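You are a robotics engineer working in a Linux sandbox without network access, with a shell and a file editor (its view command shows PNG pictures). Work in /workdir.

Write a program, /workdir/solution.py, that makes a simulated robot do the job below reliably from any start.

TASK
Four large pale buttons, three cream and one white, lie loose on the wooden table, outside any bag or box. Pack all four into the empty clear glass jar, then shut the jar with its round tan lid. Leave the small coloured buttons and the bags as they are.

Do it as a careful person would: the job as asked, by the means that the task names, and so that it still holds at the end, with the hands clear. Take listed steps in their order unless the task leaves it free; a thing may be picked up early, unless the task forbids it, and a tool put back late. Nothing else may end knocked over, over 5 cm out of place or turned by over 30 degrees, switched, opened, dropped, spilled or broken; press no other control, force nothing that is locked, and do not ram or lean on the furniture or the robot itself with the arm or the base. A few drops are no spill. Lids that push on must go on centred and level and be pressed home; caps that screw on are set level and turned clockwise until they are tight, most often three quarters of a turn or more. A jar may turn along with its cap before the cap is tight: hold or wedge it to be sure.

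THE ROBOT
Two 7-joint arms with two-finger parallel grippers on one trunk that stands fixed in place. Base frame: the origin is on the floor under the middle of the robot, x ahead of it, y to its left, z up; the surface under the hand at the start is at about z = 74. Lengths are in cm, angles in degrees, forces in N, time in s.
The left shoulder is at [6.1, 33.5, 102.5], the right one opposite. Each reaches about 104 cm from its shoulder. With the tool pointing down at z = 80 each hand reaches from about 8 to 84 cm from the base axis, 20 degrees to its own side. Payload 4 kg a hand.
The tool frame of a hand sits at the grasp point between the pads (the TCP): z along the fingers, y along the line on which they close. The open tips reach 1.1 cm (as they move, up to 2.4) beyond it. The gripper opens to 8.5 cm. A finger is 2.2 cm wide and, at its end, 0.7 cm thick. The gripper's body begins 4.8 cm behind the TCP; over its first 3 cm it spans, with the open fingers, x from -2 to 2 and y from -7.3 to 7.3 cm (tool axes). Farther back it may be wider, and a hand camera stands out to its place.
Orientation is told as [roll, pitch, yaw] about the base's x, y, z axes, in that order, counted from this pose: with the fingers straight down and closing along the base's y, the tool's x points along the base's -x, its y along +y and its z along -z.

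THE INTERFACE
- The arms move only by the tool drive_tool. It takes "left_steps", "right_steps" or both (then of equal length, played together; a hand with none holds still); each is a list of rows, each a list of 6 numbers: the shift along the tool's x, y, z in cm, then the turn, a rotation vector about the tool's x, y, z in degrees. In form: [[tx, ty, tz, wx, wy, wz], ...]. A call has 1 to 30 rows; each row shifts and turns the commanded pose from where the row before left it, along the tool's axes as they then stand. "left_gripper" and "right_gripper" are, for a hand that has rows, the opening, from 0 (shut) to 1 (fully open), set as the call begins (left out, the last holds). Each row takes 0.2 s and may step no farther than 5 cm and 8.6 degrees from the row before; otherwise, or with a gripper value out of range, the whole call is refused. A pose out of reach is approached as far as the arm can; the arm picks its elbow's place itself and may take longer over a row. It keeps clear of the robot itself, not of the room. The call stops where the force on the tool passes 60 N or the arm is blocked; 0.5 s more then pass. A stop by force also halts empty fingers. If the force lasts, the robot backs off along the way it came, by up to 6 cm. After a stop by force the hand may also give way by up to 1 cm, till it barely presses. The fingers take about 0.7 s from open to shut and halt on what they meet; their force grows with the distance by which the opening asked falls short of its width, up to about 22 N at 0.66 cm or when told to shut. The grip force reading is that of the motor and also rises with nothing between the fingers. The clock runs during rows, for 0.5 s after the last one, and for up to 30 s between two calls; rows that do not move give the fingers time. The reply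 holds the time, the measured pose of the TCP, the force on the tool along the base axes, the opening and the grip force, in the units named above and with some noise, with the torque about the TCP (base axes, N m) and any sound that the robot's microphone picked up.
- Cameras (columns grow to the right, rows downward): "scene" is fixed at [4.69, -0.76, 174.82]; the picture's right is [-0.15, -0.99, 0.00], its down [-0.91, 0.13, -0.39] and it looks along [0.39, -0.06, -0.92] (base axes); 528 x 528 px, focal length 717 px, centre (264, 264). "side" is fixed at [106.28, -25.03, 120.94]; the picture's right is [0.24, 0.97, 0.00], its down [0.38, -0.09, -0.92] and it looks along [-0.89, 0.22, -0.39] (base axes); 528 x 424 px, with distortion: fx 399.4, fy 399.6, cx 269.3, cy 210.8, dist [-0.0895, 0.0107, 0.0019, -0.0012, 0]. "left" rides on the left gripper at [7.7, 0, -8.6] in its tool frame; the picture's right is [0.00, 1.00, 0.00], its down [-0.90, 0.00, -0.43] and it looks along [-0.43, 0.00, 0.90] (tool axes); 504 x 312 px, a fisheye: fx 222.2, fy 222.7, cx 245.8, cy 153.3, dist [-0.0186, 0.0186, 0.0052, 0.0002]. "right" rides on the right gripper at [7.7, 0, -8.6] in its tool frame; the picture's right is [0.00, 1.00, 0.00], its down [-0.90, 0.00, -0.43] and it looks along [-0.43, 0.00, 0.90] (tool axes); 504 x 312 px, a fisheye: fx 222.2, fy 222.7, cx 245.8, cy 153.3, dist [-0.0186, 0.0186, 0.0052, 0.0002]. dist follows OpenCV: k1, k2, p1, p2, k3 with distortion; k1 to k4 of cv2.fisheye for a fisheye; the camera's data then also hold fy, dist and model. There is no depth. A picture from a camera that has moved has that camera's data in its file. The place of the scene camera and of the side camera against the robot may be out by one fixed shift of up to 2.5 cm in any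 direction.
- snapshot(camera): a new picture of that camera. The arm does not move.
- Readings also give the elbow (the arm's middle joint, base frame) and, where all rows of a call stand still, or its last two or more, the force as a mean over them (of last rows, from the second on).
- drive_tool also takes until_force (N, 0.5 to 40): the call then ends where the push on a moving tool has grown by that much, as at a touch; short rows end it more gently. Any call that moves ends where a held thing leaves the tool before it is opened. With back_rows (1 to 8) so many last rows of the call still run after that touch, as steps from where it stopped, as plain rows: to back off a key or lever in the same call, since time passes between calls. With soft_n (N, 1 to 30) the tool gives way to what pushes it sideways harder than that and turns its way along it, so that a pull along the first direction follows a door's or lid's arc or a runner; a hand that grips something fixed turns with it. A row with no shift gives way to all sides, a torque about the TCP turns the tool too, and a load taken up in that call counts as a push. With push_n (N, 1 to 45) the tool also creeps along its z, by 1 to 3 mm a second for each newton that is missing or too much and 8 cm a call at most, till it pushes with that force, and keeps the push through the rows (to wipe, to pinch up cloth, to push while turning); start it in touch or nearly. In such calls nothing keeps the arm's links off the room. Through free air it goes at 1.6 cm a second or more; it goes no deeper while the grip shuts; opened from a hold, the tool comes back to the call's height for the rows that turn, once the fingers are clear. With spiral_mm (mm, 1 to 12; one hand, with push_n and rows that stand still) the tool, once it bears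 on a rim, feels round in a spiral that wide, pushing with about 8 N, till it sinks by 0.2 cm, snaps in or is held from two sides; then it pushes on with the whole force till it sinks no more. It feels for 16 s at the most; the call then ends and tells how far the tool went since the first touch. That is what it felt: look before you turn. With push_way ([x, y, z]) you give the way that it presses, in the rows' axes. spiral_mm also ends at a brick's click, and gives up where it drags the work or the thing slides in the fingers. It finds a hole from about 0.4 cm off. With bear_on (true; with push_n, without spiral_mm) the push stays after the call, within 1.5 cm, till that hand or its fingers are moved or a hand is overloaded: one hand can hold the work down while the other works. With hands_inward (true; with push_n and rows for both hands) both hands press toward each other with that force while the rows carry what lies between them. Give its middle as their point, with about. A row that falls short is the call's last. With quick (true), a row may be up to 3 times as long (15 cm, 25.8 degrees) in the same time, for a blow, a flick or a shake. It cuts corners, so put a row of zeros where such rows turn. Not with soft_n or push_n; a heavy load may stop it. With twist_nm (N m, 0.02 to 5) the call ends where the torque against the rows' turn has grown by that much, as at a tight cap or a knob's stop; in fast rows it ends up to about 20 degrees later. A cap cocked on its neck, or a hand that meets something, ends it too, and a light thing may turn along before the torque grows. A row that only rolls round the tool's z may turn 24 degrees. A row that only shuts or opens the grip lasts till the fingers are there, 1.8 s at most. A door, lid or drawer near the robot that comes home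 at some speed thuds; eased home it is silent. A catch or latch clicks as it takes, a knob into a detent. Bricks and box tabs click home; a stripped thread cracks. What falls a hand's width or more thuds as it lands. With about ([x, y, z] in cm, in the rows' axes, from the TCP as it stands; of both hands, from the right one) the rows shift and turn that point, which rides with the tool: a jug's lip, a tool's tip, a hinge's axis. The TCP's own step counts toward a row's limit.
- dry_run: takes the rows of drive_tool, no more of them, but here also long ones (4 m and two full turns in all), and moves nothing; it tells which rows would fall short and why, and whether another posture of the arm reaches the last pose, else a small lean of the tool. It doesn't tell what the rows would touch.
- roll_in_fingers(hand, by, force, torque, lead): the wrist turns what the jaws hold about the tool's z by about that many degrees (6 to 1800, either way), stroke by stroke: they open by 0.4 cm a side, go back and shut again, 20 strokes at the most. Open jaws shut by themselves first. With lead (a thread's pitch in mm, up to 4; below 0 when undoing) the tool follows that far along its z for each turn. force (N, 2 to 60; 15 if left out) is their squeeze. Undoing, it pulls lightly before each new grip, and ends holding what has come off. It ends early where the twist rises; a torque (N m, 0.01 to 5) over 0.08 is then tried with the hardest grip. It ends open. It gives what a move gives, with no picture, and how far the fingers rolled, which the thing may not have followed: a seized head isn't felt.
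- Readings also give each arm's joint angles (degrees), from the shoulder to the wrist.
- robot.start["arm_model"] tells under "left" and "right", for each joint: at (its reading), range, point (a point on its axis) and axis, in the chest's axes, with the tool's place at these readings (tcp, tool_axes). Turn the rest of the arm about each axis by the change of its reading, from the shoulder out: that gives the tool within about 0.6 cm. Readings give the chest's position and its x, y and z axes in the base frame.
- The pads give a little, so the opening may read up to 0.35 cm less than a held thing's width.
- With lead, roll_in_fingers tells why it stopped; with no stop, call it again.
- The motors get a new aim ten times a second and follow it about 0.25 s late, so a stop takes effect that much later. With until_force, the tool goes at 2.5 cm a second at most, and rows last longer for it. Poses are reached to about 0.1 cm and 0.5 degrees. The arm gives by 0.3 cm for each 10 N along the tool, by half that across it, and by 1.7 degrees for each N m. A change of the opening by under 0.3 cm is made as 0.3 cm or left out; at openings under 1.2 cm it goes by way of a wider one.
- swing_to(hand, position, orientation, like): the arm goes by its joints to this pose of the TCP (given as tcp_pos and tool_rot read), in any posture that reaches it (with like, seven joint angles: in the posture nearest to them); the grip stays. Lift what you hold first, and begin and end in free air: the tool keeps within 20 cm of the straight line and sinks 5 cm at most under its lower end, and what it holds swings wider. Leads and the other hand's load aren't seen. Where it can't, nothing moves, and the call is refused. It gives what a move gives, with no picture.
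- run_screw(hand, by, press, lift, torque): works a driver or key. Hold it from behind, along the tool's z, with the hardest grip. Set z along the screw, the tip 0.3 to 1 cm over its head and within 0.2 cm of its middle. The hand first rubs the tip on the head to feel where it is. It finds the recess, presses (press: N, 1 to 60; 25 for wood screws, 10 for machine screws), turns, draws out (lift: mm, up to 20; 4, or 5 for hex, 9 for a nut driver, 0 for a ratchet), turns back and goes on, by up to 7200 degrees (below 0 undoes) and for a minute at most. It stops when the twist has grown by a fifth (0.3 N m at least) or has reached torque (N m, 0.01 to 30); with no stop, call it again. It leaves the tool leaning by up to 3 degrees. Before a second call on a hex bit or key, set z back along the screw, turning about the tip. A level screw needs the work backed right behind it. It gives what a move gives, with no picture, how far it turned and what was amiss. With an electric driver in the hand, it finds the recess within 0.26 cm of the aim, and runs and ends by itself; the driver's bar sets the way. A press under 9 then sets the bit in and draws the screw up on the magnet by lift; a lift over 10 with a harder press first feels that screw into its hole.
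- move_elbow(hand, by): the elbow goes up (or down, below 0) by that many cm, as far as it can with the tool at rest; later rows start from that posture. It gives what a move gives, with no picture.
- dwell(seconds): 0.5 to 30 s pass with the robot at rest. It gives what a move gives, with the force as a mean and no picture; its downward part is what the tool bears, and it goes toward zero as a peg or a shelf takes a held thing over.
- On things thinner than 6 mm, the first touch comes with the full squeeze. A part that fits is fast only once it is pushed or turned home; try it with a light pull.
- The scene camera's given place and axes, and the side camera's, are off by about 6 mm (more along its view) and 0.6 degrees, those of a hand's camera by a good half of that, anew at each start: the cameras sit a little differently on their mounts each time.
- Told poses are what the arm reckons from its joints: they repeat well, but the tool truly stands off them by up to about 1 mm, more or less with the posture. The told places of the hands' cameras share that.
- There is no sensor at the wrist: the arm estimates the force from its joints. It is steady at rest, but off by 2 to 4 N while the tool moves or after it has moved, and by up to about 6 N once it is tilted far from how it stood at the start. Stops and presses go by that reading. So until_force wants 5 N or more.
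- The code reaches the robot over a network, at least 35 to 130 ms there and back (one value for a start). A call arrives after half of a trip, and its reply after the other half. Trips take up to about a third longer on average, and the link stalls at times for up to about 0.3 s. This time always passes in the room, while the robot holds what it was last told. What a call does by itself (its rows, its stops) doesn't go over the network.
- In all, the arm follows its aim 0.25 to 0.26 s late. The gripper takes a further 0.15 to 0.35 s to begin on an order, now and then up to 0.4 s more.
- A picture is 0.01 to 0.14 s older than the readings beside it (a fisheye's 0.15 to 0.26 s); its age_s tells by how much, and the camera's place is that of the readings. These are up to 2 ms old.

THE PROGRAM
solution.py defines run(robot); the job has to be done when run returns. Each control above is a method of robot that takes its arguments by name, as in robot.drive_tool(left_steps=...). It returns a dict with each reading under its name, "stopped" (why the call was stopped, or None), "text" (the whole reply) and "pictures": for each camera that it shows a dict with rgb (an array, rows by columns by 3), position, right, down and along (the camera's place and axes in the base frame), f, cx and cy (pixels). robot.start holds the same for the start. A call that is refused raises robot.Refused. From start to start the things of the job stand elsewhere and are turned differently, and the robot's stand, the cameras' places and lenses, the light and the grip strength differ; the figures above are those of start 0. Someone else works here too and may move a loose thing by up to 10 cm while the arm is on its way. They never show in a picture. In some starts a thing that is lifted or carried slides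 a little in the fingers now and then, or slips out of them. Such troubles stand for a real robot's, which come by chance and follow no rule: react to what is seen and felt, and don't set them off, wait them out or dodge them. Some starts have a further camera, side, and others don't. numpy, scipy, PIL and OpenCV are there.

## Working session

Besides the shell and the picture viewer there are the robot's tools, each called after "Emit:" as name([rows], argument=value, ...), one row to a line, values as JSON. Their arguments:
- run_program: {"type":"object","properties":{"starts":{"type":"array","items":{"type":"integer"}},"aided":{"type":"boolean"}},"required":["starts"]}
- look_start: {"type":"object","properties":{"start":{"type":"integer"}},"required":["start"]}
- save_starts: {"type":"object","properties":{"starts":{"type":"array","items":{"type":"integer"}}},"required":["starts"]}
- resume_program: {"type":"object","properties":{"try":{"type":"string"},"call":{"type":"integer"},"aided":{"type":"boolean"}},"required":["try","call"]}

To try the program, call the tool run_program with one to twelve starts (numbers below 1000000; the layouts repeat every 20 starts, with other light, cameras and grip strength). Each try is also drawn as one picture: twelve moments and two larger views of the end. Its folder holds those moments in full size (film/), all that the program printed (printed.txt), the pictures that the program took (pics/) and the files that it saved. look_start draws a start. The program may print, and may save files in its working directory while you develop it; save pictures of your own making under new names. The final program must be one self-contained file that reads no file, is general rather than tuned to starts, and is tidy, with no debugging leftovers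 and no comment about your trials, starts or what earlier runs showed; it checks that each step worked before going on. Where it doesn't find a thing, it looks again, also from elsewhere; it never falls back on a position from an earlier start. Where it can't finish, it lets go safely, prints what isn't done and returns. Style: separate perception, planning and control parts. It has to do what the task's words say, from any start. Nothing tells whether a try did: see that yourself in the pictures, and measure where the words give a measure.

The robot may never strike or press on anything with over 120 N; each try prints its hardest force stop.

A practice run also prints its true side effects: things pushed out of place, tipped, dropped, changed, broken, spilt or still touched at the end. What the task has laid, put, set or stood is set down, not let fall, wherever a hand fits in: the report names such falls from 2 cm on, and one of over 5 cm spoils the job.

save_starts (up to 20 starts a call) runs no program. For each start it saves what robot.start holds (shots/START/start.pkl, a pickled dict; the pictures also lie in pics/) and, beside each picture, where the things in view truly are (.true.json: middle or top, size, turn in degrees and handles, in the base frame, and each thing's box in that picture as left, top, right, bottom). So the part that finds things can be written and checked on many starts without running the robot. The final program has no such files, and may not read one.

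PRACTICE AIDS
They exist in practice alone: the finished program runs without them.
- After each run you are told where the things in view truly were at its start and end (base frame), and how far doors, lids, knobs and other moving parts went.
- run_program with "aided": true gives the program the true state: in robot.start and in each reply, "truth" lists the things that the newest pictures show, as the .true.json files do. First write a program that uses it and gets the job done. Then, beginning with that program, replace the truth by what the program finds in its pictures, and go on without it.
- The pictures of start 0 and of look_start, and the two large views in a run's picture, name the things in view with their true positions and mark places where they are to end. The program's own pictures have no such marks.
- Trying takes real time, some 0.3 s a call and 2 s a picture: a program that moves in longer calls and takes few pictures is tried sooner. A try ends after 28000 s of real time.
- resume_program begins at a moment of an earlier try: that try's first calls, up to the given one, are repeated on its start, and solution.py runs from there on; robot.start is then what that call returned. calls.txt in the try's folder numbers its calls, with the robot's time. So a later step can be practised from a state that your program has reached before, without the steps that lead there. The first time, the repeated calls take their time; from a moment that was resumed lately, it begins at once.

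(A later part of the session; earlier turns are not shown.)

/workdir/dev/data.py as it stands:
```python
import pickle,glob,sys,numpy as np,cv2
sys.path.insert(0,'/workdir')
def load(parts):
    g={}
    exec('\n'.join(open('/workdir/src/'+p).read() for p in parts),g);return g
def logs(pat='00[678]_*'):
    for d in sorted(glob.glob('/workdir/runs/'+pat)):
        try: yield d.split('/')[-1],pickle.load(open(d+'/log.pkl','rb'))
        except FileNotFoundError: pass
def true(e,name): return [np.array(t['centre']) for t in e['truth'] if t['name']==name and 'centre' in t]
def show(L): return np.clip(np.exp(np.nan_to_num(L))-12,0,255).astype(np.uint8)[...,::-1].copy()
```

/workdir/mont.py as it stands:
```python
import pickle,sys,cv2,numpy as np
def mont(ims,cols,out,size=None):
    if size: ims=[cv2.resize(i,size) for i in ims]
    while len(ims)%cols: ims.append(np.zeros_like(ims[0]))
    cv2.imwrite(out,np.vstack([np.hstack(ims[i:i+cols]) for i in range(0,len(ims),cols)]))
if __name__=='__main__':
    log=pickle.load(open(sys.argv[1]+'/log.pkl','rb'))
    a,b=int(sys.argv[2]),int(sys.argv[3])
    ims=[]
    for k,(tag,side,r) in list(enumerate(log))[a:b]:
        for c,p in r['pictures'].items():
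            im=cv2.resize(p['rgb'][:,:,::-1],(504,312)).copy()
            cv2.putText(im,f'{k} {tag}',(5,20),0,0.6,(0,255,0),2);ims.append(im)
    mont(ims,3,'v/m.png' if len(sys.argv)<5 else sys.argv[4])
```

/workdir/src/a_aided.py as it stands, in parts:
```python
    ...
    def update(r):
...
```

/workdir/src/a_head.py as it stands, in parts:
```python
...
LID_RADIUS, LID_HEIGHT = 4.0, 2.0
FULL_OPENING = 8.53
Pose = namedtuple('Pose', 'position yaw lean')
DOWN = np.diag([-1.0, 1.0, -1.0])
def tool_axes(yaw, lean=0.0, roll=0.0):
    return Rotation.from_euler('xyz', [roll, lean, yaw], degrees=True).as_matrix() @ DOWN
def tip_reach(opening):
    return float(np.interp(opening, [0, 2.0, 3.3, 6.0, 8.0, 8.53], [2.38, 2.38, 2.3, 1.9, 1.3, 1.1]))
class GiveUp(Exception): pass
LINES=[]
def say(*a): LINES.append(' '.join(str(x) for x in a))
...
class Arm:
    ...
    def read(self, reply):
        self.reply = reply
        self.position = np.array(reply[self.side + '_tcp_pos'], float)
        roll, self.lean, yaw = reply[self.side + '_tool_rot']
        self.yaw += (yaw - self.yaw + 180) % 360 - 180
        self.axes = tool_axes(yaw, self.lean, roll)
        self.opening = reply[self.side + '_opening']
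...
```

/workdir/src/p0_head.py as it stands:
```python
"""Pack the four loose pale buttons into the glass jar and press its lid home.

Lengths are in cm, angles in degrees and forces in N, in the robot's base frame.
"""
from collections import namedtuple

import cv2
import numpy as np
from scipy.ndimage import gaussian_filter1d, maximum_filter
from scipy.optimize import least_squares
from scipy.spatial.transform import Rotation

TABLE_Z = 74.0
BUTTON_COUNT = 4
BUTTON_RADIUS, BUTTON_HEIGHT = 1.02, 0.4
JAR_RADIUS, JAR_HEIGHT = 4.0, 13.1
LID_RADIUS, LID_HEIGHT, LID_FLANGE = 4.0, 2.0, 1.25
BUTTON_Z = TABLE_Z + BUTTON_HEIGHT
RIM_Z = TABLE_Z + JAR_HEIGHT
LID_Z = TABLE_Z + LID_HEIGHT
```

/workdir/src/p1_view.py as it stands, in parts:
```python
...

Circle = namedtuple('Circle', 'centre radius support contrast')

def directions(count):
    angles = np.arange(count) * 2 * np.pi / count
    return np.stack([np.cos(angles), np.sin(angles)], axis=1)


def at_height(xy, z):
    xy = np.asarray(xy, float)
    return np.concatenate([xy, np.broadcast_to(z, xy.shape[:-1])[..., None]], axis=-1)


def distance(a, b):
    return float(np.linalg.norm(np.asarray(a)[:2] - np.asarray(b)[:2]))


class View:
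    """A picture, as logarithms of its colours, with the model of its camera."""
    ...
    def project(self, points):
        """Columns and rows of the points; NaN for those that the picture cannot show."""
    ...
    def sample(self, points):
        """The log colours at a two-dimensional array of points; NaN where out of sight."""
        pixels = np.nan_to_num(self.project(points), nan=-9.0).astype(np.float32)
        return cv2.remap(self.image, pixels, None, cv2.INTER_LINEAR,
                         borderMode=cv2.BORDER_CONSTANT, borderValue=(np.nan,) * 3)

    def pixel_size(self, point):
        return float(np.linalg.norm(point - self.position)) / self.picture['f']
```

View /workdir/v/m.png

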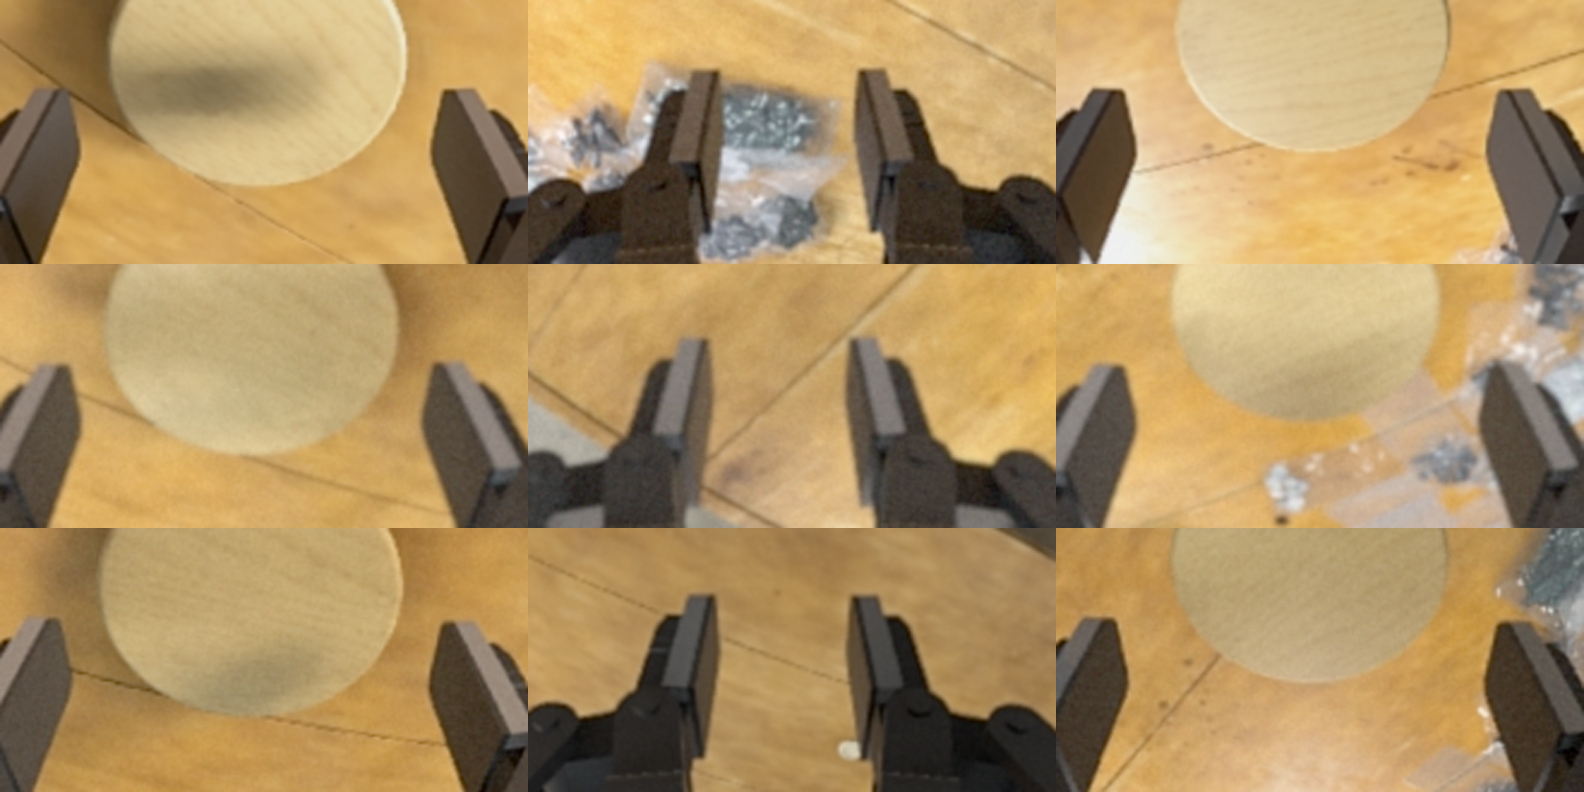

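```bash
cd /workdir && cat > src/p2_circle.py <<'E'


class Plan:
    """A rectangle of a level plane as one camera sees it, drawn as from straight above."""

    def __init__(self, view, low, high, z, cell):
        self.view, self.z, self.cell = view, z, cell
        xs, ys = (np.arange(a, b + cell / 2, cell) for a, b in zip(low, high))
        self.points = np.stack(np.meshgrid(xs, ys, indexing='ij'), axis=-1)
        self.colours = view.sample(at_height(self.points, z))

    def shifted(self, layer, offset):
        """The layer's value at this offset from every cell."""
        shift = np.float32([[1, 0, offset[1] / self.cell], [0, 1, offset[0] / self.cell]])
        return cv2.warpAffine(layer, shift, layer.shape[1::-1], flags=cv2.INTER_LINEAR | cv2.WARP_INVERSE_MAP,
                              borderMode=cv2.BORDER_CONSTANT, borderValue=(np.nan,) * 3)

    def ring(self, layer, radius, count):
        return np.stack([self.shifted(layer, radius * way) for way in directions(count)])

    def outline(self, weights, radius, gap, count):
        """For every cell as a circle's middle and every direction: inside less outside."""
        layer = self.colours @ np.float32(weights)
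        return self.ring(layer, radius - gap, count) - self.ring(layer, radius + gap, count)


def peaks(score, points, spacing, least):
    """The local maxima of a map as (score, place), the best first."""
    score = np.nan_to_num(score, nan=-9.0)
    rows, columns = np.nonzero((score == maximum_filter(score, spacing)) & (score > least))
    return sorted(((float(score[i, j]), points[i, j]) for i, j in zip(rows, columns)), key=lambda peak: -peak[0])


def edge_step(view, points, normals, terms, spreads, edge, pixels):
    """One robust step of fitting an outline to the edges within so many pixels of its points.

    terms tell how far each unknown moves each point along its normal. Returns the change of
    the unknowns and the share of the points that then lie on an edge.
    """
    pixel = view.pixel_size(points.mean(axis=0))
    steps = np.arange(-pixels - 3, pixels + 3.1, 0.25)
    profile = np.exp(view.sample(points[:, None] + pixel * steps[None, :, None] * normals[:, None]))
    fall = -12 * gaussian_filter1d(profile, 3.5, axis=1, order=1) / profile.mean(axis=(1, 2))[:, None, None]
    fall = np.nan_to_num(np.linalg.norm(fall, axis=2) if edge.weights is None else fall @ np.asarray(edge.weights))
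    best = (fall * np.exp(-0.5 * (steps / pixels) ** 2)).argmax(axis=1)
    offsets, strength = pixel * steps[best], fall[np.arange(len(best)), best]
    trust = np.clip(strength / edge.least - 0.5, 0, 1)
    change, stiffness = np.zeros(len(spreads)), np.diag((pixel / np.asarray(spreads)) ** 2)
    for scale in (pixels, 1.5, 0.9, 0.7):
        weight = trust / (1 + ((offsets - terms @ change) / (scale * pixel)) ** 2) ** 2
        change = np.linalg.solve(terms.T * weight @ terms + stiffness, terms.T @ (weight * offsets))
    return change, float(np.mean((np.abs(offsets - terms @ change) < pixel) & (strength > edge.least)))


def fit_circle(view, xy, z, radius, edge):
    """Fit a level circle to the edge that runs near the given one."""
    ways = directions(72)
    state = np.r_[xy[:2], radius]
    for pixels in (4, 2.5, 2):
        points = at_height(state[:2] + state[2] * ways, z)
        change, support = edge_step(view, points, at_height(ways, 0.0), np.c_[ways, np.ones(len(ways))],
                                    (1, 1, 1), edge, pixels)
        state = state + change
    return Circle(state[:2], state[2], support)


def outline_normals(view, points, tangents):
    """Unit vectors square to the outline and to the line of sight."""
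    normals = np.cross(tangents, points - view.position)
    return normals / np.linalg.norm(normals, axis=-1, keepdims=True)


def fit_rigid(view, points, tangents, pivot, spreads, edge, reaches):
    """The shift, and the turn about the pivot, that lay an outline on the picture's edges."""
    shift, turn = np.zeros(3), Rotation.identity()
    for pixels in reaches:
        levers = turn.apply(points - pivot)
        moved = pivot + shift + levers
        normals = outline_normals(view, moved, turn.apply(tangents))
        change, support = edge_step(view, moved, normals, np.c_[normals, np.cross(levers, normals)],
                                    spreads, edge, pixels)
        shift, turn = shift + change[:3], Rotation.from_rotvec(change[3:]) * turn
    return shift, turn, support


def pad_outline(opening):
    """Points and tangents, in the tool's axes, of the finger pads' outline as the hand camera sees it."""
    half, tip, side = opening / 2, tip_reach(opening), PAD_WIDTH / 2
    corners = np.array([[side, half + PAD_THICKNESS, tip - 0.7], [side, half + PAD_THICKNESS, tip],
                        [side, half, tip], [-side, half, tip], [-side, half, tip - 2.8]])
    points, tangents = [], []
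    for first, last, count in zip(corners, corners[1:], (4, 8, 12, 14)):
        points += [first + share * (last - first) for share in np.linspace(0.2, 0.8, count)]
        tangents += [first - last] * count
    mirror = np.array([1, -1, 1])
    return np.vstack([points, points * mirror]), np.vstack([tangents, tangents * -mirror])


class HandCamera:
    """Corrects the told place of a hand's camera by where its own fingers appear."""

    def __init__(self):
        self.shift, self.turn = np.zeros(3), np.eye(3)

    def view(self, picture):
        view = View(picture)
        view.position = view.position + self.shift @ view.axes
        view.axes = self.turn @ view.axes
        return view

    def calibrate(self, pictures, tcp, axes, opening):
        """The pictures show the same fingers before different grounds; the pose is that of the last."""
        view = View({**pictures[-1], 'rgb': np.mean([picture['rgb'] for picture in pictures], axis=0)})
        points, tangents = pad_outline(opening)
        shift, turn, support = fit_rigid(view, tcp + points @ axes.T, tangents @ axes.T, view.position,
                                         (0.4,) * 3 + (0.008,) * 3, PAD_EDGE, (10, 6, 3, 2))
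        if support > 0.7:
            self.shift = -view.axes @ turn.inv().apply(shift)
            self.turn = view.axes @ turn.as_matrix() @ view.axes.T
        return support
E
python - <<'E'
import re
p='/workdir/src/p1_view.py';s=open(p).read()
s=s.replace("Circle = namedtuple('Circle', 'centre radius support contrast')","""Circle = namedtuple('Circle', 'centre radius support')
Edge = namedtuple('Edge', 'weights least')  # what the inside has more of in red, green and blue; least contrast

BUTTON_EDGE = Edge((0.0, 0.0, 1.0), 0.15)
LID_EDGE = Edge((0.0, 0.2, 1.0), 0.08)
RIM_EDGE = Edge((-0.6, -0.4, 0.0), 0.03)
PAD_EDGE = Edge((-0.6, -0.4, 0.0), 0.15)
ANY_EDGE = Edge(None, 0.08)""")
open(p,'w').write(s)
p='/workdir/src/p0_head.py';s=open(p).read()
s+='''
FULL_OPENING = 8.53
PAD_WIDTH, PAD_THICKNESS = 2.2, 0.7


def tip_reach(opening):
    """How far the fingertips reach beyond the TCP."""
    return float(np.interp(opening, [0, 2.0, 3.3, 6.0, 8.0, FULL_OPENING], [2.38, 2.38, 2.3, 1.9, 1.3, 1.1]))
'''
open(p,'w').write(s)
E
cat > dev/t6.py <<'E'
from data import *
from mont import mont
globals().update(load(['p0_head.py','p1_view.py','p2_circle.py']))
np.set_printoptions(precision=2,suppress=True,linewidth=200)
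SP={'jar':('glass storage jar',RIM_Z,4.0,RIM_EDGE),'lid':('lid',LID_Z,4.0,LID_EDGE),'but':('large button',BUTTON_Z-0.05,1.02,BUTTON_EDGE)}
K={'jar_top':'jar','jar_after':'jar','lid_jar_top':'jar','lid_high':'lid','button_high':'but','button_low':'but','cal':'but'}
errs={};ims=[]
for name,log in logs():
    H={}
    for cam in('left','right'):
        S=[e for e in log if e['cam']==cam and e['tag'] in('survey',)];e=S[-1]
        h=H[cam]=HandCamera();sup=h.calibrate([x['pic'] for x in S],e['tcp'],e['axes'],e['opening'])
        print(name,cam,'%.2f'%sup,h.shift,Rotation.from_matrix(h.turn).as_rotvec(degrees=True),(e['pic']['position']-e['tcp'])@e['axes'])
        v=h.view(e['pic']);im=cv2.resize(np.mean([x['pic']['rgb'] for x in S],0).astype(np.uint8)[160:250,130:370,::-1],None,fx=3,fy=3,interpolation=cv2.INTER_CUBIC)
        for p in v.project(e['tcp']+pad_outline(e['opening'])[0]@e['axes'].T): cv2.circle(im,tuple(int(x) for x in (p-[130,160]+.5)*3),1,(0,255,0),-1)
        ims.append(im)
    for k,e in enumerate(log):
        if e['tag'] not in K: continue
        obj,z,r,edge=SP[K[e['tag']]];v=H[e['cam']].view(e['pic'])
        c=min(true(e,obj),key=lambda c:distance(c,e['tcp']),default=None)
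        if c is None or distance(c,e['tcp'])>7 or c[2]>81: continue
        P=Plan(v,c[:2]-r-1.5,c[:2]+r+1.5,z,0.1)
        s=np.nan_to_num(np.tanh(P.outline(edge.weights,r,0.2,32)/(2*edge.least))).mean(0)
        C=fit_circle(v,peaks(s,P.points,5,-1)[0][1],z,r,edge)
        errs.setdefault(e['tag'],[]).append(np.r_[distance(C.centre,c),C.radius,(C.centre-c[:2])@e['axes'][:2,:2]])
for t,e in errs.items():
    e=np.array(e);print(t,np.percentile(e[:,0],[50,90,100]),'r %.3f %.3f'%(e[:,1].mean(),e[:,1].std()),'bias',e[:,2:].mean(0),e[:,2:].std(0))
mont(ims[:4],2,'/workdir/v/m.png')
E
cd dev && python t6.py
```

```text
006_start1 left 0.89 [ 0.41  0.45 -0.02] [-0.12 -0.02  0.35] [ 7.83 -0.1  -8.64]
006_start1 right 0.78 [-0.23  0.03  0.27] [-0.27  0.19  0.45] [ 7.66  0.14 -8.55]
006_start2 left 0.78 [ 0.24 -0.17  0.26] [-0.3   0.04  0.16] [ 7.67 -0.14 -8.67]
006_start2 right 0.80 [0.03 0.18 0.23] [-0.15  0.22  0.58] [ 7.76  0.08 -8.59]
006_start3 left 1.00 [-0.2  -0.12 -0.33] [-0.27  0.04 -0.29] [ 7.81  0.09 -8.7 ]
006_start3 right 0.74 [ 0.02 -0.05  0.12] [-0.18 -0.13 -0.47] [ 7.57 -0.02 -8.6 ]
006_start5 left 0.87 [ 0.28 -0.13  0.04] [-0.32 -0.05  0.17] [ 7.75  0.23 -8.7 ]
006_start5 right 1.00 [ 0.15 -0.3  -0.11] [-0.38 -0.15 -0.02] [ 7.57 -0.1  -8.57]
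007_start3 left 1.00 [-0.22 -0.06 -0.32] [-0.27  0.05 -0.32] [ 7.86  0.12 -8.69]
007_start3 right 0.74 [ 0.02 -0.06  0.11] [-0.19 -0.12 -0.52] [ 7.55 -0.01 -8.6 ]
007_start5 left 0.84 [ 0.3  -0.15  0.06] [-0.34 -0.07  0.22] [ 7.73  0.21 -8.73]
007_start5 right 0.96 [ 0.23 -0.34 -0.19] [-0.35 -0.1   0.01] [ 7.55 -0.15 -8.54]
007_start8 left 1.00 [-0.16 -0.2  -0.41] [-0.3   0.04  0.09] [ 7.65  0.2  -8.66]
007_start8 right 0.83 [0.35 0.03 0.41] [-0.25 -0.04 -0.01] [ 7.64 -0.2  -8.6 ]
007_start9 left 0.88 [ 0.04 -0.18  0.4 ] [-0.27 -0.15 -0.33] [ 7.53 -0.13 -8.67]
007_start9 right 0.83 [ 0.2  -0.06 -0.05] [-0.15 -0.31 -0.27] [ 7.86  0.04 -8.55]
008_start10 left 0.76 [ 0.35 -0.25  0.3 ] [-0.28 -0.1   0.11] [ 7.58 -0.11 -8.68]
008_start10 right 1.00 [-0.44  0.09 -0.21] [-0.21  0.2   0.04] [ 7.83  0.06 -8.59]
008_start14 left 0.76 [-0.24 -0.06  0.11] [-0.21  0.42  0.58] [ 7.53 -0.02 -8.71]
008_start14 right 1.00 [-0.26  0.03  0.09] [-0.19  0.09 -0.32] [ 7.81 -0.08 -8.59]
008_start15 left 1.00 [ 0.01 -0.04  0.14] [-0.25  0.01  0.15] [ 7.83  0.16 -8.71]
008_start15 right 0.82 [ 0.11  0.07 -0.14] [-0.29  0.1  -0.21] [ 7.51 -0.06 -8.6 ]
008_start17 left 0.72 [0.3 0.  0.6] [-0.14  0.21  0.61] [ 7.84 -0.15 -8.67]
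008_start17 right 0.78 [ 0.11 -0.07  0.49] [-0.27 -0.16 -0.33] [ 7.64  0.14 -8.54]
button_high [0.23 0.38 0.5 ] r 1.033 0.014 bias [ 0.19 -0.04] [0.11 0.13]
cal [0.42 0.67 0.76] r 1.039 0.018 bias [ 0.31 -0.01] [0.21 0.25]
button_low [0.18 0.3  0.4 ] r 1.016 0.015 bias [ 0.16 -0.02] [0.09 0.08]
jar_top [0.12 0.23 0.3 ] r 3.981 0.027 bias [0.1  0.02] [0.09 0.09]
jar_after [0.14 0.25 0.36] r 3.976 0.031 bias [0.1  0.02] [0.1  0.09]
lid_high [0.3  0.63 0.68] r 3.915 0.012 bias [0.25 0.06] [0.16 0.22]
lid_jar_top [0.15 0.25 0.25] r 3.981 0.020 bias [0.11 0.01] [0.08 0.11]
```

View /workdir/v/m.png

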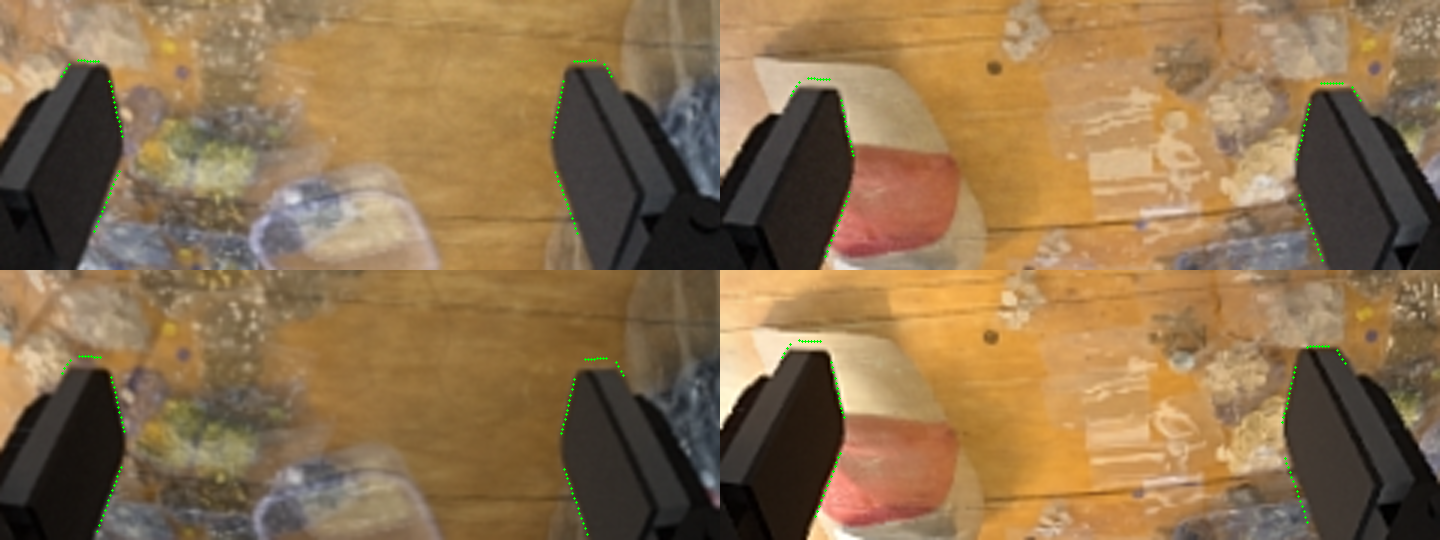

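```bash
cd /workdir && cat > dev/t7.py <<'E'
from data import *
from scipy.spatial.transform import Rotation
np.set_printoptions(precision=2,suppress=True,linewidth=200)
for name,log in logs('007_start[58]'):
    for e in log:
        if e['cam']=='right' and e['tag'] in('start','survey','cal','button_low','lid_high','jar_top'):
            p=e['pic'];A=np.array([p['right'],p['down'],p['along']])@e['axes']
            N=np.array([[0,1,0],[-.9018,0,-.4321],[-.4321,0,.9018]])
            print(name,e['tag'],e['tcp'],round(np.degrees(np.arctan2(-e['axes'][1,0],-e['axes'][0,0]))),(p['position']-e['tcp'])@e['axes'],'base',p['position']-e['tcp']-e['axes']@[7.7,0,-8.6],Rotation.from_matrix(N.T@A).as_rotvec(degrees=True))
E
cd dev && python t7.py
```

```text
007_start5 start [ 36.91 -27.45 118.99] 0 [ 7.6  -0.16 -8.58] base [ 0.1  -0.16 -0.02] [-0.04 -0.01 -0.01]
007_start5 survey [ 31.9  -17.01 108.22] -5 [ 7.57 -0.15 -8.57] base [ 0.11 -0.16 -0.03] [-0.   -0.04  0.01]
007_start5 survey [ 55.94 -16.96 107.95] -5 [ 7.55 -0.15 -8.54] base [ 0.14 -0.17 -0.06] [-0.06 -0.    0.02]
007_start5 cal [ 40.08 -31.64  93.01] -168 [ 7.75  0.17 -8.58] base [ 0.08 -0.16 -0.02] [ 0.07 -0.21 -0.01]
007_start5 cal [ 40.08 -31.62 105.  ] -108 [ 7.58  0.17 -8.55] base [ 0.13 -0.17 -0.05] [ 0.01 -0.13 -0.05]
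007_start5 button_low [ 40.07 -31.66  79.23] -48 [ 7.48 -0.03 -8.57] base [ 0.12 -0.18 -0.03] [ 0.01 -0.03  0.02]
007_start5 jar_top [ 56.35 -12.21  91.93] -52 [ 7.51  0.01 -8.58] base [ 0.12 -0.14 -0.02] [ 0.03 -0.03 -0.04]
007_start5 button_low [ 57.88 -18.31  79.29] -24 [ 7.53 -0.11 -8.57] base [ 0.11 -0.17 -0.03] [ 0.05 -0.09  0.  ]
007_start5 jar_top [58.08 -9.93 91.92] -22 [ 7.52 -0.1  -8.55] base [ 0.13 -0.16 -0.05] [-0.02 -0.06 -0.03]
007_start5 button_low [52.38 -0.76 79.57] -85 [ 7.56  0.08 -8.49] base [ 0.09 -0.17 -0.04] [ 0.12 -0.08 -0.02]
007_start5 jar_top [ 53.78 -13.33  92.08] -82 [ 7.53  0.07 -8.54] base [ 0.09 -0.16 -0.06] [ 0.08 -0.08  0.04]
007_start5 lid_high [ 39.96 -22.98  92.98] -34 [ 7.51 -0.07 -8.58] base [ 0.12 -0.16 -0.02] [-0.04 -0.11 -0.01]
007_start5 lid_high [ 39.96 -22.98  93.03] -154 [ 7.74  0.18 -8.55] base [ 0.11 -0.14 -0.05] [ 0.04 -0.14 -0.02]
007_start8 start [ 41.92 -18.94 110.33] 0 [ 7.67 -0.18 -8.58] base [ 0.03 -0.18 -0.02] [-0.03 -0.05 -0.09]
007_start8 survey [ 31.92 -17.07 107.94] -5 [ 7.67 -0.11 -8.61] base [ 0.02 -0.11  0.01] [ 0.08 -0.1  -0.1 ]
007_start8 survey [ 55.97 -16.98 107.89] -5 [ 7.64 -0.2  -8.6 ] base [ 0.05 -0.21 -0.  ] [-0.07 -0.05 -0.07]
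007_start8 cal [ 49.71 -34.9   93.04] -172 [ 7.65  0.17 -8.56] base [-0.02 -0.18 -0.04] [ 0.05 -0.18 -0.07]
007_start8 cal [ 49.63 -34.86 105.  ] -112 [ 7.52  0.11 -8.54] base [ 0.04 -0.21 -0.06] [ 0.08 -0.05 -0.15]
007_start8 button_low [ 49.71 -34.93  79.32] -52 [ 7.52 -0.06 -8.56] base [ 0.06 -0.18 -0.04] [-0.   -0.06 -0.12]
007_start8 jar_top [67.79 -5.94 91.87] -52 [ 7.55 -0.09 -8.57] base [ 0.02 -0.17 -0.03] [ 0.01 -0.05 -0.09]
007_start8 button_low [ 76.35 -29.93  79.43] -47 [ 7.55 -0.09 -8.54] base [ 0.04 -0.18 -0.05] [ 0.05 -0.03 -0.05]
007_start8 jar_top [67.62 -5.92 91.94] -52 [ 7.54 -0.08 -8.58] base [ 0.04 -0.18 -0.02] [ 0.   -0.05 -0.06]
007_start8 lid_high [ 60.09 -28.04  93.01] -44 [ 7.6  -0.09 -8.55] base [ 0.01 -0.13 -0.05] [ 0.   -0.01 -0.11]
007_start8 lid_high [ 60.14 -28.06  93.  ] -164 [ 7.65  0.15 -8.56] base [-0.01 -0.16 -0.04] [ 0.08 -0.16 -0.07]
```

```bash
cd /workdir && python - <<'E'
p='/workdir/src/p2_circle.py';s=open(p).read()
s=s[:s.index('class HandCamera')]+'''class HandCamera:
    """A hand's camera: its mount in the tool's axes, first as told, then as the fingers show it."""

    def __init__(self, picture, tcp, axes):
        told = View(picture)
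        self.place, self.axes = (told.position - tcp) @ axes, told.axes @ axes

    def view(self, picture, tcp, axes):
        view = View(picture)
        view.position, view.axes = tcp + axes @ self.place, self.axes @ axes.T
        return view

    def calibrate(self, pictures, opening):
        """Fit the mount to pictures of the same fingers before different grounds."""
        blend = {**pictures[0], 'rgb': np.mean([picture['rgb'] for picture in pictures], axis=0)}
        view = self.view(blend, np.zeros(3), np.eye(3))
        shift, turn, support = fit_rigid(view, *pad_outline(opening), self.place,
                                         (0.8,) * 3 + (0.006,) * 3, PAD_EDGE, (10, 6, 3, 2, 2))
        if support > 0.7:
            self.place, self.axes = self.place - turn.inv().apply(shift), self.axes @ turn.as_matrix()
        return support
'''
s=s.replace("half, tip, side = opening / 2, tip_reach(opening), PAD_WIDTH / 2","half, tip, side = opening / 2 + DH, tip_reach(opening) + DT, PAD_WIDTH / 2")
open(p,'w').write(s)
E
cat > dev/t6.py <<'E'
from data import *
from mont import mont
G=load(['p0_head.py','p1_view.py','p2_circle.py']);globals().update(G)
np.set_printoptions(precision=2,suppress=True,linewidth=200)
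SP={'jar':('glass storage jar',RIM_Z,4.0,RIM_EDGE),'lid':('lid',LID_Z,4.0,LID_EDGE),'but':('large button',BUTTON_Z-0.05,1.02,BUTTON_EDGE)}
K={'jar_top':'jar','lid_jar_top':'jar','lid_high':'lid','button_high':'but','button_low':'but','cal':'but'}
L=[x for x in logs() if x[0] not in('006_start3','006_start5')]
def cams(log):
    H={};out=[]
    for cam in('left','right'):
        e=[e for e in log if e['cam']==cam][0];h=H[cam]=HandCamera(e['pic'],e['tcp'],e['axes'])
        S=[e for e in log if e['cam']==cam and e['tag'] in('survey','start')]
        sup=h.calibrate([x['pic'] for x in S],S[-1]['opening'])
        N=np.array([[0,1,0],[-.9018,0,-.4321],[-.4321,0,.9018]])
        out.append(np.r_[sup,h.place-[7.7,0,-8.6],Rotation.from_matrix(N.T@h.axes).as_rotvec(degrees=True)])
    return H,out
def errors():
  errs={}
  for name,log in L:
    H,_=cams(log)
    for k,e in enumerate(log):
        if e['tag'] not in K: continue
        obj,z,r,edge=SP[K[e['tag']]];v=H[e['cam']].view(e['pic'],e['tcp'],e['axes'])
        c=min(true(e,obj),key=lambda c:distance(c,e['tcp']),default=None)
        if c is None or distance(c,e['tcp'])>7 or c[2]>81: continue
        P=Plan(v,c[:2]-r-1.5,c[:2]+r+1.5,z,0.1)
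        s=np.nan_to_num(np.tanh(P.outline(edge.weights,r,0.2,32)/(2*edge.least))).mean(0)
        C=fit_circle(v,peaks(s,P.points,5,-1)[0][1],z,r,edge)
        errs.setdefault(e['tag'],[]).append(np.r_[distance(C.centre,c),C.radius,(C.centre-c[:2])@e['axes'][:2,:2]])
  for t,e in errs.items():
    e=np.array(e);print(t,np.percentile(e[:,0],[50,90,100]),'r %.3f %.3f'%(e[:,1].mean(),e[:,1].std()),'bias',e[:,2:].mean(0),e[:,2:].std(0))
if __name__=='__main__':
  for dt,w,dh in [(0,2.2,0),(-.2,2.2,0),(-.4,2.2,0),(0,2.0,0),(-.2,2.0,0),(-.2,2.1,0),(-.2,2.1,.05),(-.1,2.1,.05),(-.2,1.9,0),(-.1,2.0,.05)]:
    G.update(DT=dt,PAD_WIDTH=w,DH=dh)
    o=np.array([x for n,l in L for x in cams(l)[1]]);print(dt,w,dh,o[:,0].min().round(2),o.mean(0),o.std(0))
E
cd dev && python t6.py
```

```text
0 2.2 0 0.71 [ 0.86 -0.02  0.05  0.09  0.02 -0.29 -0.07] [0.09 0.2  0.23 0.25 0.14 0.04 0.21]
-0.2 2.2 0 0.75 [ 0.87 -0.02  0.05 -0.11  0.04 -0.29 -0.1 ] [0.08 0.2  0.23 0.25 0.14 0.04 0.21]
-0.4 2.2 0 0.74 [ 0.88 -0.02  0.05 -0.3   0.02 -0.3  -0.08] [0.09 0.2  0.23 0.25 0.16 0.04 0.23]
0 2.0 0 0.89 [ 0.94  0.    0.05  0.06 -0.07 -0.24  0.04] [0.04 0.19 0.22 0.27 0.16 0.08 0.2 ]
-0.2 2.0 0 0.88 [ 0.95  0.    0.05 -0.14 -0.06 -0.23  0.05] [0.04 0.19 0.22 0.27 0.16 0.08 0.2 ]
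-0.2 2.1 0 0.89 [ 0.99 -0.03  0.05 -0.1  -0.06 -0.31  0.06] [0.02 0.19 0.22 0.27 0.14 0.05 0.15]
-0.2 2.1 0.05 0.95 [ 0.98  0.07  0.05 -0.22 -0.07 -0.3   0.06] [0.02 0.19 0.23 0.27 0.15 0.06 0.16]
-0.1 2.1 0.05 0.93 [ 0.99  0.07  0.05 -0.12 -0.06 -0.31  0.06] [0.02 0.19 0.23 0.27 0.15 0.06 0.16]
-0.2 1.9 0 0.88 [ 0.91  0.06  0.05 -0.15 -0.07  0.08  0.03] [0.03 0.19 0.22 0.27 0.16 0.07 0.19]
-0.1 2.0 0.05 0.89 [ 0.93  0.11  0.05 -0.16 -0.07 -0.18  0.05] [0.04 0.19 0.22 0.27 0.15 0.08 0.2 ]
```

```bash
cd /workdir/dev && cat > t8.py <<'E'
from t6 import *
for dt,w,dh,th in [(-.1,2.1,0,.7),(-.1,2.1,0,.65),(-.1,2.06,0,.65)]:
    G.update(DT=dt,PAD_WIDTH=w,DH=dh,PAD_THICKNESS=th)
    o=np.array([x for n,l in L for x in cams(l)[1]]);print(dt,w,dh,th,o[:,0].min().round(2),o.mean(0),o.std(0));errors()
E
python t8.py
```

```text
-0.1 2.1 0 0.7 0.88 [ 0.99 -0.03  0.05 -0.   -0.06 -0.31  0.06] [0.03 0.19 0.22 0.27 0.14 0.04 0.15]
button_high [0.19 0.3  0.39] r 1.036 0.015 bias [ 0.16 -0.06] [0.09 0.07]
cal [0.26 0.4  0.56] r 1.040 0.017 bias [ 0.25 -0.03] [0.12 0.09]
button_low [0.12 0.2  0.23] r 1.023 0.015 bias [ 0.1  -0.02] [0.06 0.04]
jar_top [0.09 0.14 0.19] r 4.010 0.017 bias [ 0.08 -0.  ] [0.04 0.03]
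lid_high [0.22 0.27 0.29] r 3.932 0.013 bias [0.19 0.02] [0.05 0.08]
lid_jar_top [0.08 0.17 0.18] r 4.010 0.019 bias [ 0.08 -0.  ] [0.04 0.05]
-0.1 2.1 0 0.65 0.83 [ 0.95 -0.03  0.05 -0.01 -0.06 -0.33  0.07] [0.05 0.19 0.22 0.26 0.14 0.06 0.14]
button_high [0.19 0.3  0.4 ] r 1.036 0.015 bias [ 0.16 -0.06] [0.1  0.07]
cal [0.29 0.39 0.58] r 1.040 0.017 bias [ 0.26 -0.03] [0.12 0.1 ]
button_low [0.11 0.19 0.23] r 1.023 0.015 bias [ 0.1  -0.02] [0.06 0.04]
jar_top [0.08 0.17 0.33] r 4.000 0.037 bias [ 0.1 -0. ] [0.07 0.03]
lid_high [0.22 0.28 0.3 ] r 3.932 0.013 bias [0.19 0.02] [0.06 0.08]
lid_jar_top [0.07 0.18 0.19] r 4.010 0.021 bias [ 0.08 -0.  ] [0.05 0.05]
-0.1 2.06 0 0.65 0.89 [ 0.93 -0.02  0.05 -0.03 -0.07 -0.37  0.06] [0.04 0.19 0.22 0.27 0.15 0.06 0.17]
button_high [0.21 0.32 0.41] r 1.036 0.015 bias [ 0.18 -0.06] [0.09 0.07]
cal [0.29 0.43 0.6 ] r 1.041 0.017 bias [ 0.29 -0.03] [0.12 0.09]
button_low [0.12 0.19 0.23] r 1.024 0.015 bias [ 0.11 -0.02] [0.06 0.04]
jar_top [0.1  0.17 0.35] r 4.008 0.039 bias [ 0.11 -0.  ] [0.07 0.03]
lid_high [0.24 0.31 0.32] r 3.934 0.013 bias [0.21 0.02] [0.06 0.08]
lid_jar_top [0.09 0.19 0.2 ] r 4.016 0.021 bias [ 0.1 -0. ] [0.05 0.04]
```

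```bash
cd /workdir/dev && sed -i 's/(0.8,) \* 3 + (0.006,) \* 3/(0.8,) * 3 + SPR/' ../src/p2_circle.py && cat > t8.py <<'E'
from t6 import *
for dt,w,dh,th,spr in [(-.1,2.1,0,.7,(1e-5,)*3),(-.1,2.1,0,.7,(.006,1e-5,.006)),(-.1,2.1,0,.75,(.006,1e-5,.006))]:
    G.update(DT=dt,PAD_WIDTH=w,DH=dh,PAD_THICKNESS=th,SPR=spr)
    o=np.array([x for n,l in L for x in cams(l)[1]]);print(dt,w,dh,th,o[:,0].min().round(2),o.mean(0),o.std(0));errors()
E
python t8.py
```

```text
-0.1 2.1 0 0.7 0.88 [ 0.97 -0.01  0.05  0.02 -0.01 -0.11 -0.02] [0.05 0.19 0.23 0.27 0.06 0.05 0.05]
button_high [0.14 0.23 0.3 ] r 1.036 0.015 bias [ 0.08 -0.03] [0.09 0.09]
cal [0.18 0.31 0.46] r 1.041 0.017 bias [0.16 0.  ] [0.11 0.12]
button_low [0.1  0.19 0.21] r 1.024 0.015 bias [ 0.08 -0.01] [0.06 0.05]
jar_top [0.08 0.13 0.22] r 4.001 0.026 bias [0.06 0.02] [0.05 0.05]
lid_high [0.15 0.22 0.25] r 3.934 0.013 bias [0.12 0.03] [0.05 0.09]
lid_jar_top [0.09 0.15 0.19] r 4.005 0.019 bias [0.06 0.01] [0.05 0.07]
-0.1 2.1 0 0.7 0.89 [ 0.99  0.    0.05  0.03 -0.06 -0.11  0.06] [0.02 0.19 0.22 0.27 0.14 0.05 0.15]
button_high [0.14 0.23 0.32] r 1.036 0.015 bias [ 0.09 -0.06] [0.09 0.07]
cal [0.19 0.3  0.45] r 1.041 0.017 bias [ 0.16 -0.03] [0.11 0.09]
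button_low [0.11 0.19 0.31] r 1.023 0.011 bias [ 0.08 -0.02] [0.07 0.04]
jar_top [0.07 0.13 0.34] r 3.994 0.038 bias [ 0.08 -0.  ] [0.07 0.03]
lid_high [0.16 0.2  0.25] r 3.934 0.013 bias [0.13 0.02] [0.05 0.08]
lid_jar_top [0.06 0.15 0.17] r 4.004 0.020 bias [ 0.07 -0.  ] [0.04 0.05]
-0.1 2.1 0 0.75 0.99 [ 1.    0.03  0.05  0.01 -0.05 -0.11  0.05] [0.   0.2  0.23 0.27 0.15 0.05 0.18]
button_high [0.16 0.25 0.34] r 1.037 0.015 bias [ 0.11 -0.06] [0.09 0.07]
cal [0.22 0.32 0.48] r 1.041 0.017 bias [ 0.19 -0.03] [0.11 0.1 ]
button_low [0.12 0.2  0.23] r 1.025 0.017 bias [ 0.11 -0.02] [0.06 0.04]
jar_top [0.09 0.15 0.2 ] r 4.009 0.017 bias [ 0.09 -0.  ] [0.04 0.03]
lid_high [0.18 0.23 0.27] r 3.936 0.014 bias [0.15 0.02] [0.05 0.09]
lid_jar_top [0.08 0.18 0.19] r 4.008 0.019 bias [0.09 0.  ] [0.05 0.04]
```

```bash
cd /workdir && python - <<'E'
p='/workdir/src/p2_circle.py';s=open(p).read()
s=s.replace("opening / 2 + DH, tip_reach(opening) + DT, PAD_WIDTH / 2","opening / 2, tip_reach(opening) - PAD_INSET, PAD_WIDTH / 2")
s=s.replace("(0.8,) * 3 + SPR","(0.8, 0.8, 0.8, 0.006, 1e-5, 0.006)")
open(p,'w').write(s)
p='/workdir/src/p0_head.py';s=open(p).read()
s=s.replace("PAD_WIDTH, PAD_THICKNESS = 2.2, 0.7","PAD_WIDTH, PAD_THICKNESS, PAD_INSET = 2.1, 0.75, 0.1")
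s=s.replace("BUTTON_Z = TABLE_Z + BUTTON_HEIGHT","BUTTON_Z = TABLE_Z + BUTTON_HEIGHT / 2")
s=s.replace("LID_RADIUS, LID_HEIGHT, LID_FLANGE = 4.0, 2.0, 1.25","LID_RADIUS, LID_HEIGHT, LID_FLANGE = 3.95, 2.0, 1.25")
open(p,'w').write(s)
E
cat > src/p3_lid.py <<'E'


LidPose = namedtuple('LidPose', 'top axis support')


def lid_outline(view, top):
    """Points and tangents of a level lid's top edge, and of its flange's lower edge where that shows."""
    ways = at_height(directions(90), 0.0)
    facing = ways @ (view.position - top) > LID_RADIUS + 1.0
    points = top + LID_RADIUS * np.vstack([ways, ways[facing] - [0, 0, LID_FLANGE / LID_RADIUS]])
    return points, np.cross([0, 0, 1], np.vstack([ways, ways[facing]]))


def fit_lid(view, top, shifts, tilts):
    """The lid's pose near a level one with its top at this point; it may be shifted and tilted as listed."""
    points, tangents = lid_outline(view, top)
    gap = 1.5 * view.pixel_size(top)
    best = (-1.0, None, None)
    for tilt in tilts:
        turn = Rotation.from_rotvec(tilt, degrees=True)
        tried = top + shifts[:, None] + turn.apply(points - top)
        across = gap * outline_normals(view, tried, turn.apply(tangents))
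        contrast = np.linalg.norm(view.sample(tried + across) - view.sample(tried - across), axis=2)
        scores = np.nan_to_num(np.tanh(contrast / 0.25)).mean(axis=1)
        if scores.max() > best[0]:
            best = (scores.max(), top + shifts[scores.argmax()], turn)
    _, middle, turn = best
    shift, more, support = fit_rigid(view, middle + turn.apply(points - top), turn.apply(tangents), middle,
                                     (0.5, 0.5, 0.5, TS, TS, 1e-5), ANY_EDGE, (3, 2, 2))
    return LidPose(middle + shift, (more * turn).apply([0, 0, 1]), support)


def lattice(*ranges):
    return np.stack(np.meshgrid(*ranges, indexing='ij'), axis=-1).reshape(-1, len(ranges))


def fit_held_lid(view, tcp, axes):
    """The pose of the lid in the fingers, where it may have slid or swung between the pads."""
    shifts = lattice(np.arange(-1.2, 1.21, 0.1), [0.0], np.arange(-0.6, 1.81, 0.15)) @ axes.T
    return fit_lid(view, tcp, shifts, np.arange(-20, 21, 4)[:, None] * axes[:, 1])
E
cd dev && cat > t9.py <<'E'
from t6 import *
exec(open('../src/p3_lid.py').read(),G);globals().update(G)
import time
L=list(logs())
for G['TS'] in (0.05,0.005):
  R={};ims=[]
  for name,log in L:
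    H,_=cams(log)
    for k,e in enumerate(log):
        if e['tag'] in('lid_grip','lid_held','lid_jar_top','lid_over','lid_touch') and e['opening']>7:
            v=H['right'].view(e['pic'],e['tcp'],e['axes']);p=fit_held_lid(v,e['tcp'],e['axes'])
            c=true(e,'lid')[0]+[0,0,1];tl=[t for t in e['truth'] if t['name']=='lid'][0].get('tilt')
            err=(p.top-c)@e['axes'];ax=np.degrees((p.axis@e['axes'])[:2])
            R.setdefault(e['tag'],[]).append(np.r_[err,ax,p.support])
            if e['tag']=='lid_jar_top':
                j=true(e,'glass storage jar')[0];C=fit_circle(v,j[:2],RIM_Z,4,RIM_EDGE)
                rel=((C.centre-p.top[:2])-(j-c)[:2])@e['axes'][:2,:2];R.setdefault('rel',[]).append(np.r_[rel,C.support])
                if G['TS']>0.01:print(name,'slide',(c-e['tcp'])@e['axes'],'err',err,'tilt',ax,tl,'sup %.2f'%p.support,'rel',rel)
  for t,r in R.items(): print(t,np.mean(r,0),np.std(r,0))
E
python t9.py
```

```text
006_start1 slide [-0.1  -0.02  1.25] err [ 0.16  0.03 -0.09] tilt [-2.23  0.67] 0 sup 0.83 rel [-0.06 -0.03]
006_start2 slide [0.03 0.09 0.35] err [-0.05 -0.17  0.03] tilt [-1.82 -1.04] 0 sup 0.71 rel [0.1 0.1]
006_start3 slide [0.04 0.03 0.11] err [-0.01 -0.11  0.01] tilt [-1.08 -1.11] 0 sup 0.81 rel [0.1  0.09]
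006_start5 slide [-0.    0.05  0.09] err [ 0.07 -0.02  0.14] tilt [0.75 0.82] 0 sup 0.98 rel [-0.02  0.  ]
007_start3 slide [-0.01 -0.06  0.16] err [-0.02 -0.03  0.04] tilt [-1.05 -1.36] 0 sup 0.82 rel [0.09 0.04]
007_start5 slide [-0.02 -0.09  0.08] err [0.07 0.11 0.16] tilt [0.72 0.71] 0 sup 0.97 rel [-0.02 -0.07]
007_start8 slide [-0.03  0.01  0.15] err [ 0.07 -0.01 -0.04] tilt [-1.86 -0.11] 0 sup 0.90 rel [-0.03  0.04]
007_start9 slide [ 0.06 -0.04  0.08] err [0.08 0.03 0.06] tilt [-1.31  0.23] 0 sup 0.84 rel [-0.01 -0.05]
008_start10 slide [0.01 0.06 0.01] err [ 0.06 -0.03  0.18] tilt [0.12 0.55] 0 sup 0.96 rel [-0.01  0.05]
008_start14 slide [0.   0.   0.69] err [0.12 0.04 0.01] tilt [-1.22  1.06] 0 sup 0.83 rel [-0.01 -0.06]
008_start15 slide [-0.05 -0.03  0.01] err [ 0.15 -0.04  0.1 ] tilt [-1.19 -0.86] 0 sup 0.81 rel [0.02 0.11]
008_start17 slide [0.02 0.04 0.08] err [ 0.07 -0.    0.03] tilt [-1.31  0.02] 0 sup 0.75 rel [ 0.11 -0.03]
lid_grip [ 0.05 -0.02  0.08 -0.34 -0.4   0.89] [0.05 0.05 0.05 0.89 0.67 0.08]
lid_held [ 0.06 -0.04  0.05 -1.43 -0.09  0.86] [0.06 0.05 0.08 1.13 0.53 0.09]
lid_jar_top [ 0.06 -0.02  0.05 -0.96 -0.03  0.85] [0.06 0.07 0.08 0.93 0.82 0.08]
rel [0.02 0.02 0.84] [0.06 0.06 0.02]
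lid_over [ 0.09 -0.01  0.08 -0.2   0.05  0.83] [0.06 0.07 0.09 2.16 0.7  0.07]
lid_touch [ 0.02 -0.03  0.11 -0.81 -0.25  0.83] [0.06 0.05 0.05 0.63 0.63 0.08]
lid_grip [ 0.05 -0.01  0.1   0.06 -0.16  0.88] [0.06 0.04 0.04 0.29 0.28 0.08]
lid_held [ 0.06 -0.03  0.1  -0.35  0.04  0.79] [0.06 0.04 0.06 0.96 0.16 0.12]
lid_jar_top [ 0.07 -0.    0.08 -0.32  0.12  0.82] [0.05 0.05 0.08 0.98 0.24 0.1 ]
rel [0.01 0.   0.84] [0.05 0.04 0.02]
lid_over [ 0.1  -0.01  0.09  0.08  0.04  0.8 ] [0.06 0.05 0.09 1.68 0.21 0.09]
lid_touch [ 0.04 -0.01  0.11 -0.67 -0.02  0.81] [0.07 0.05 0.09 1.33 0.18 0.11]
```

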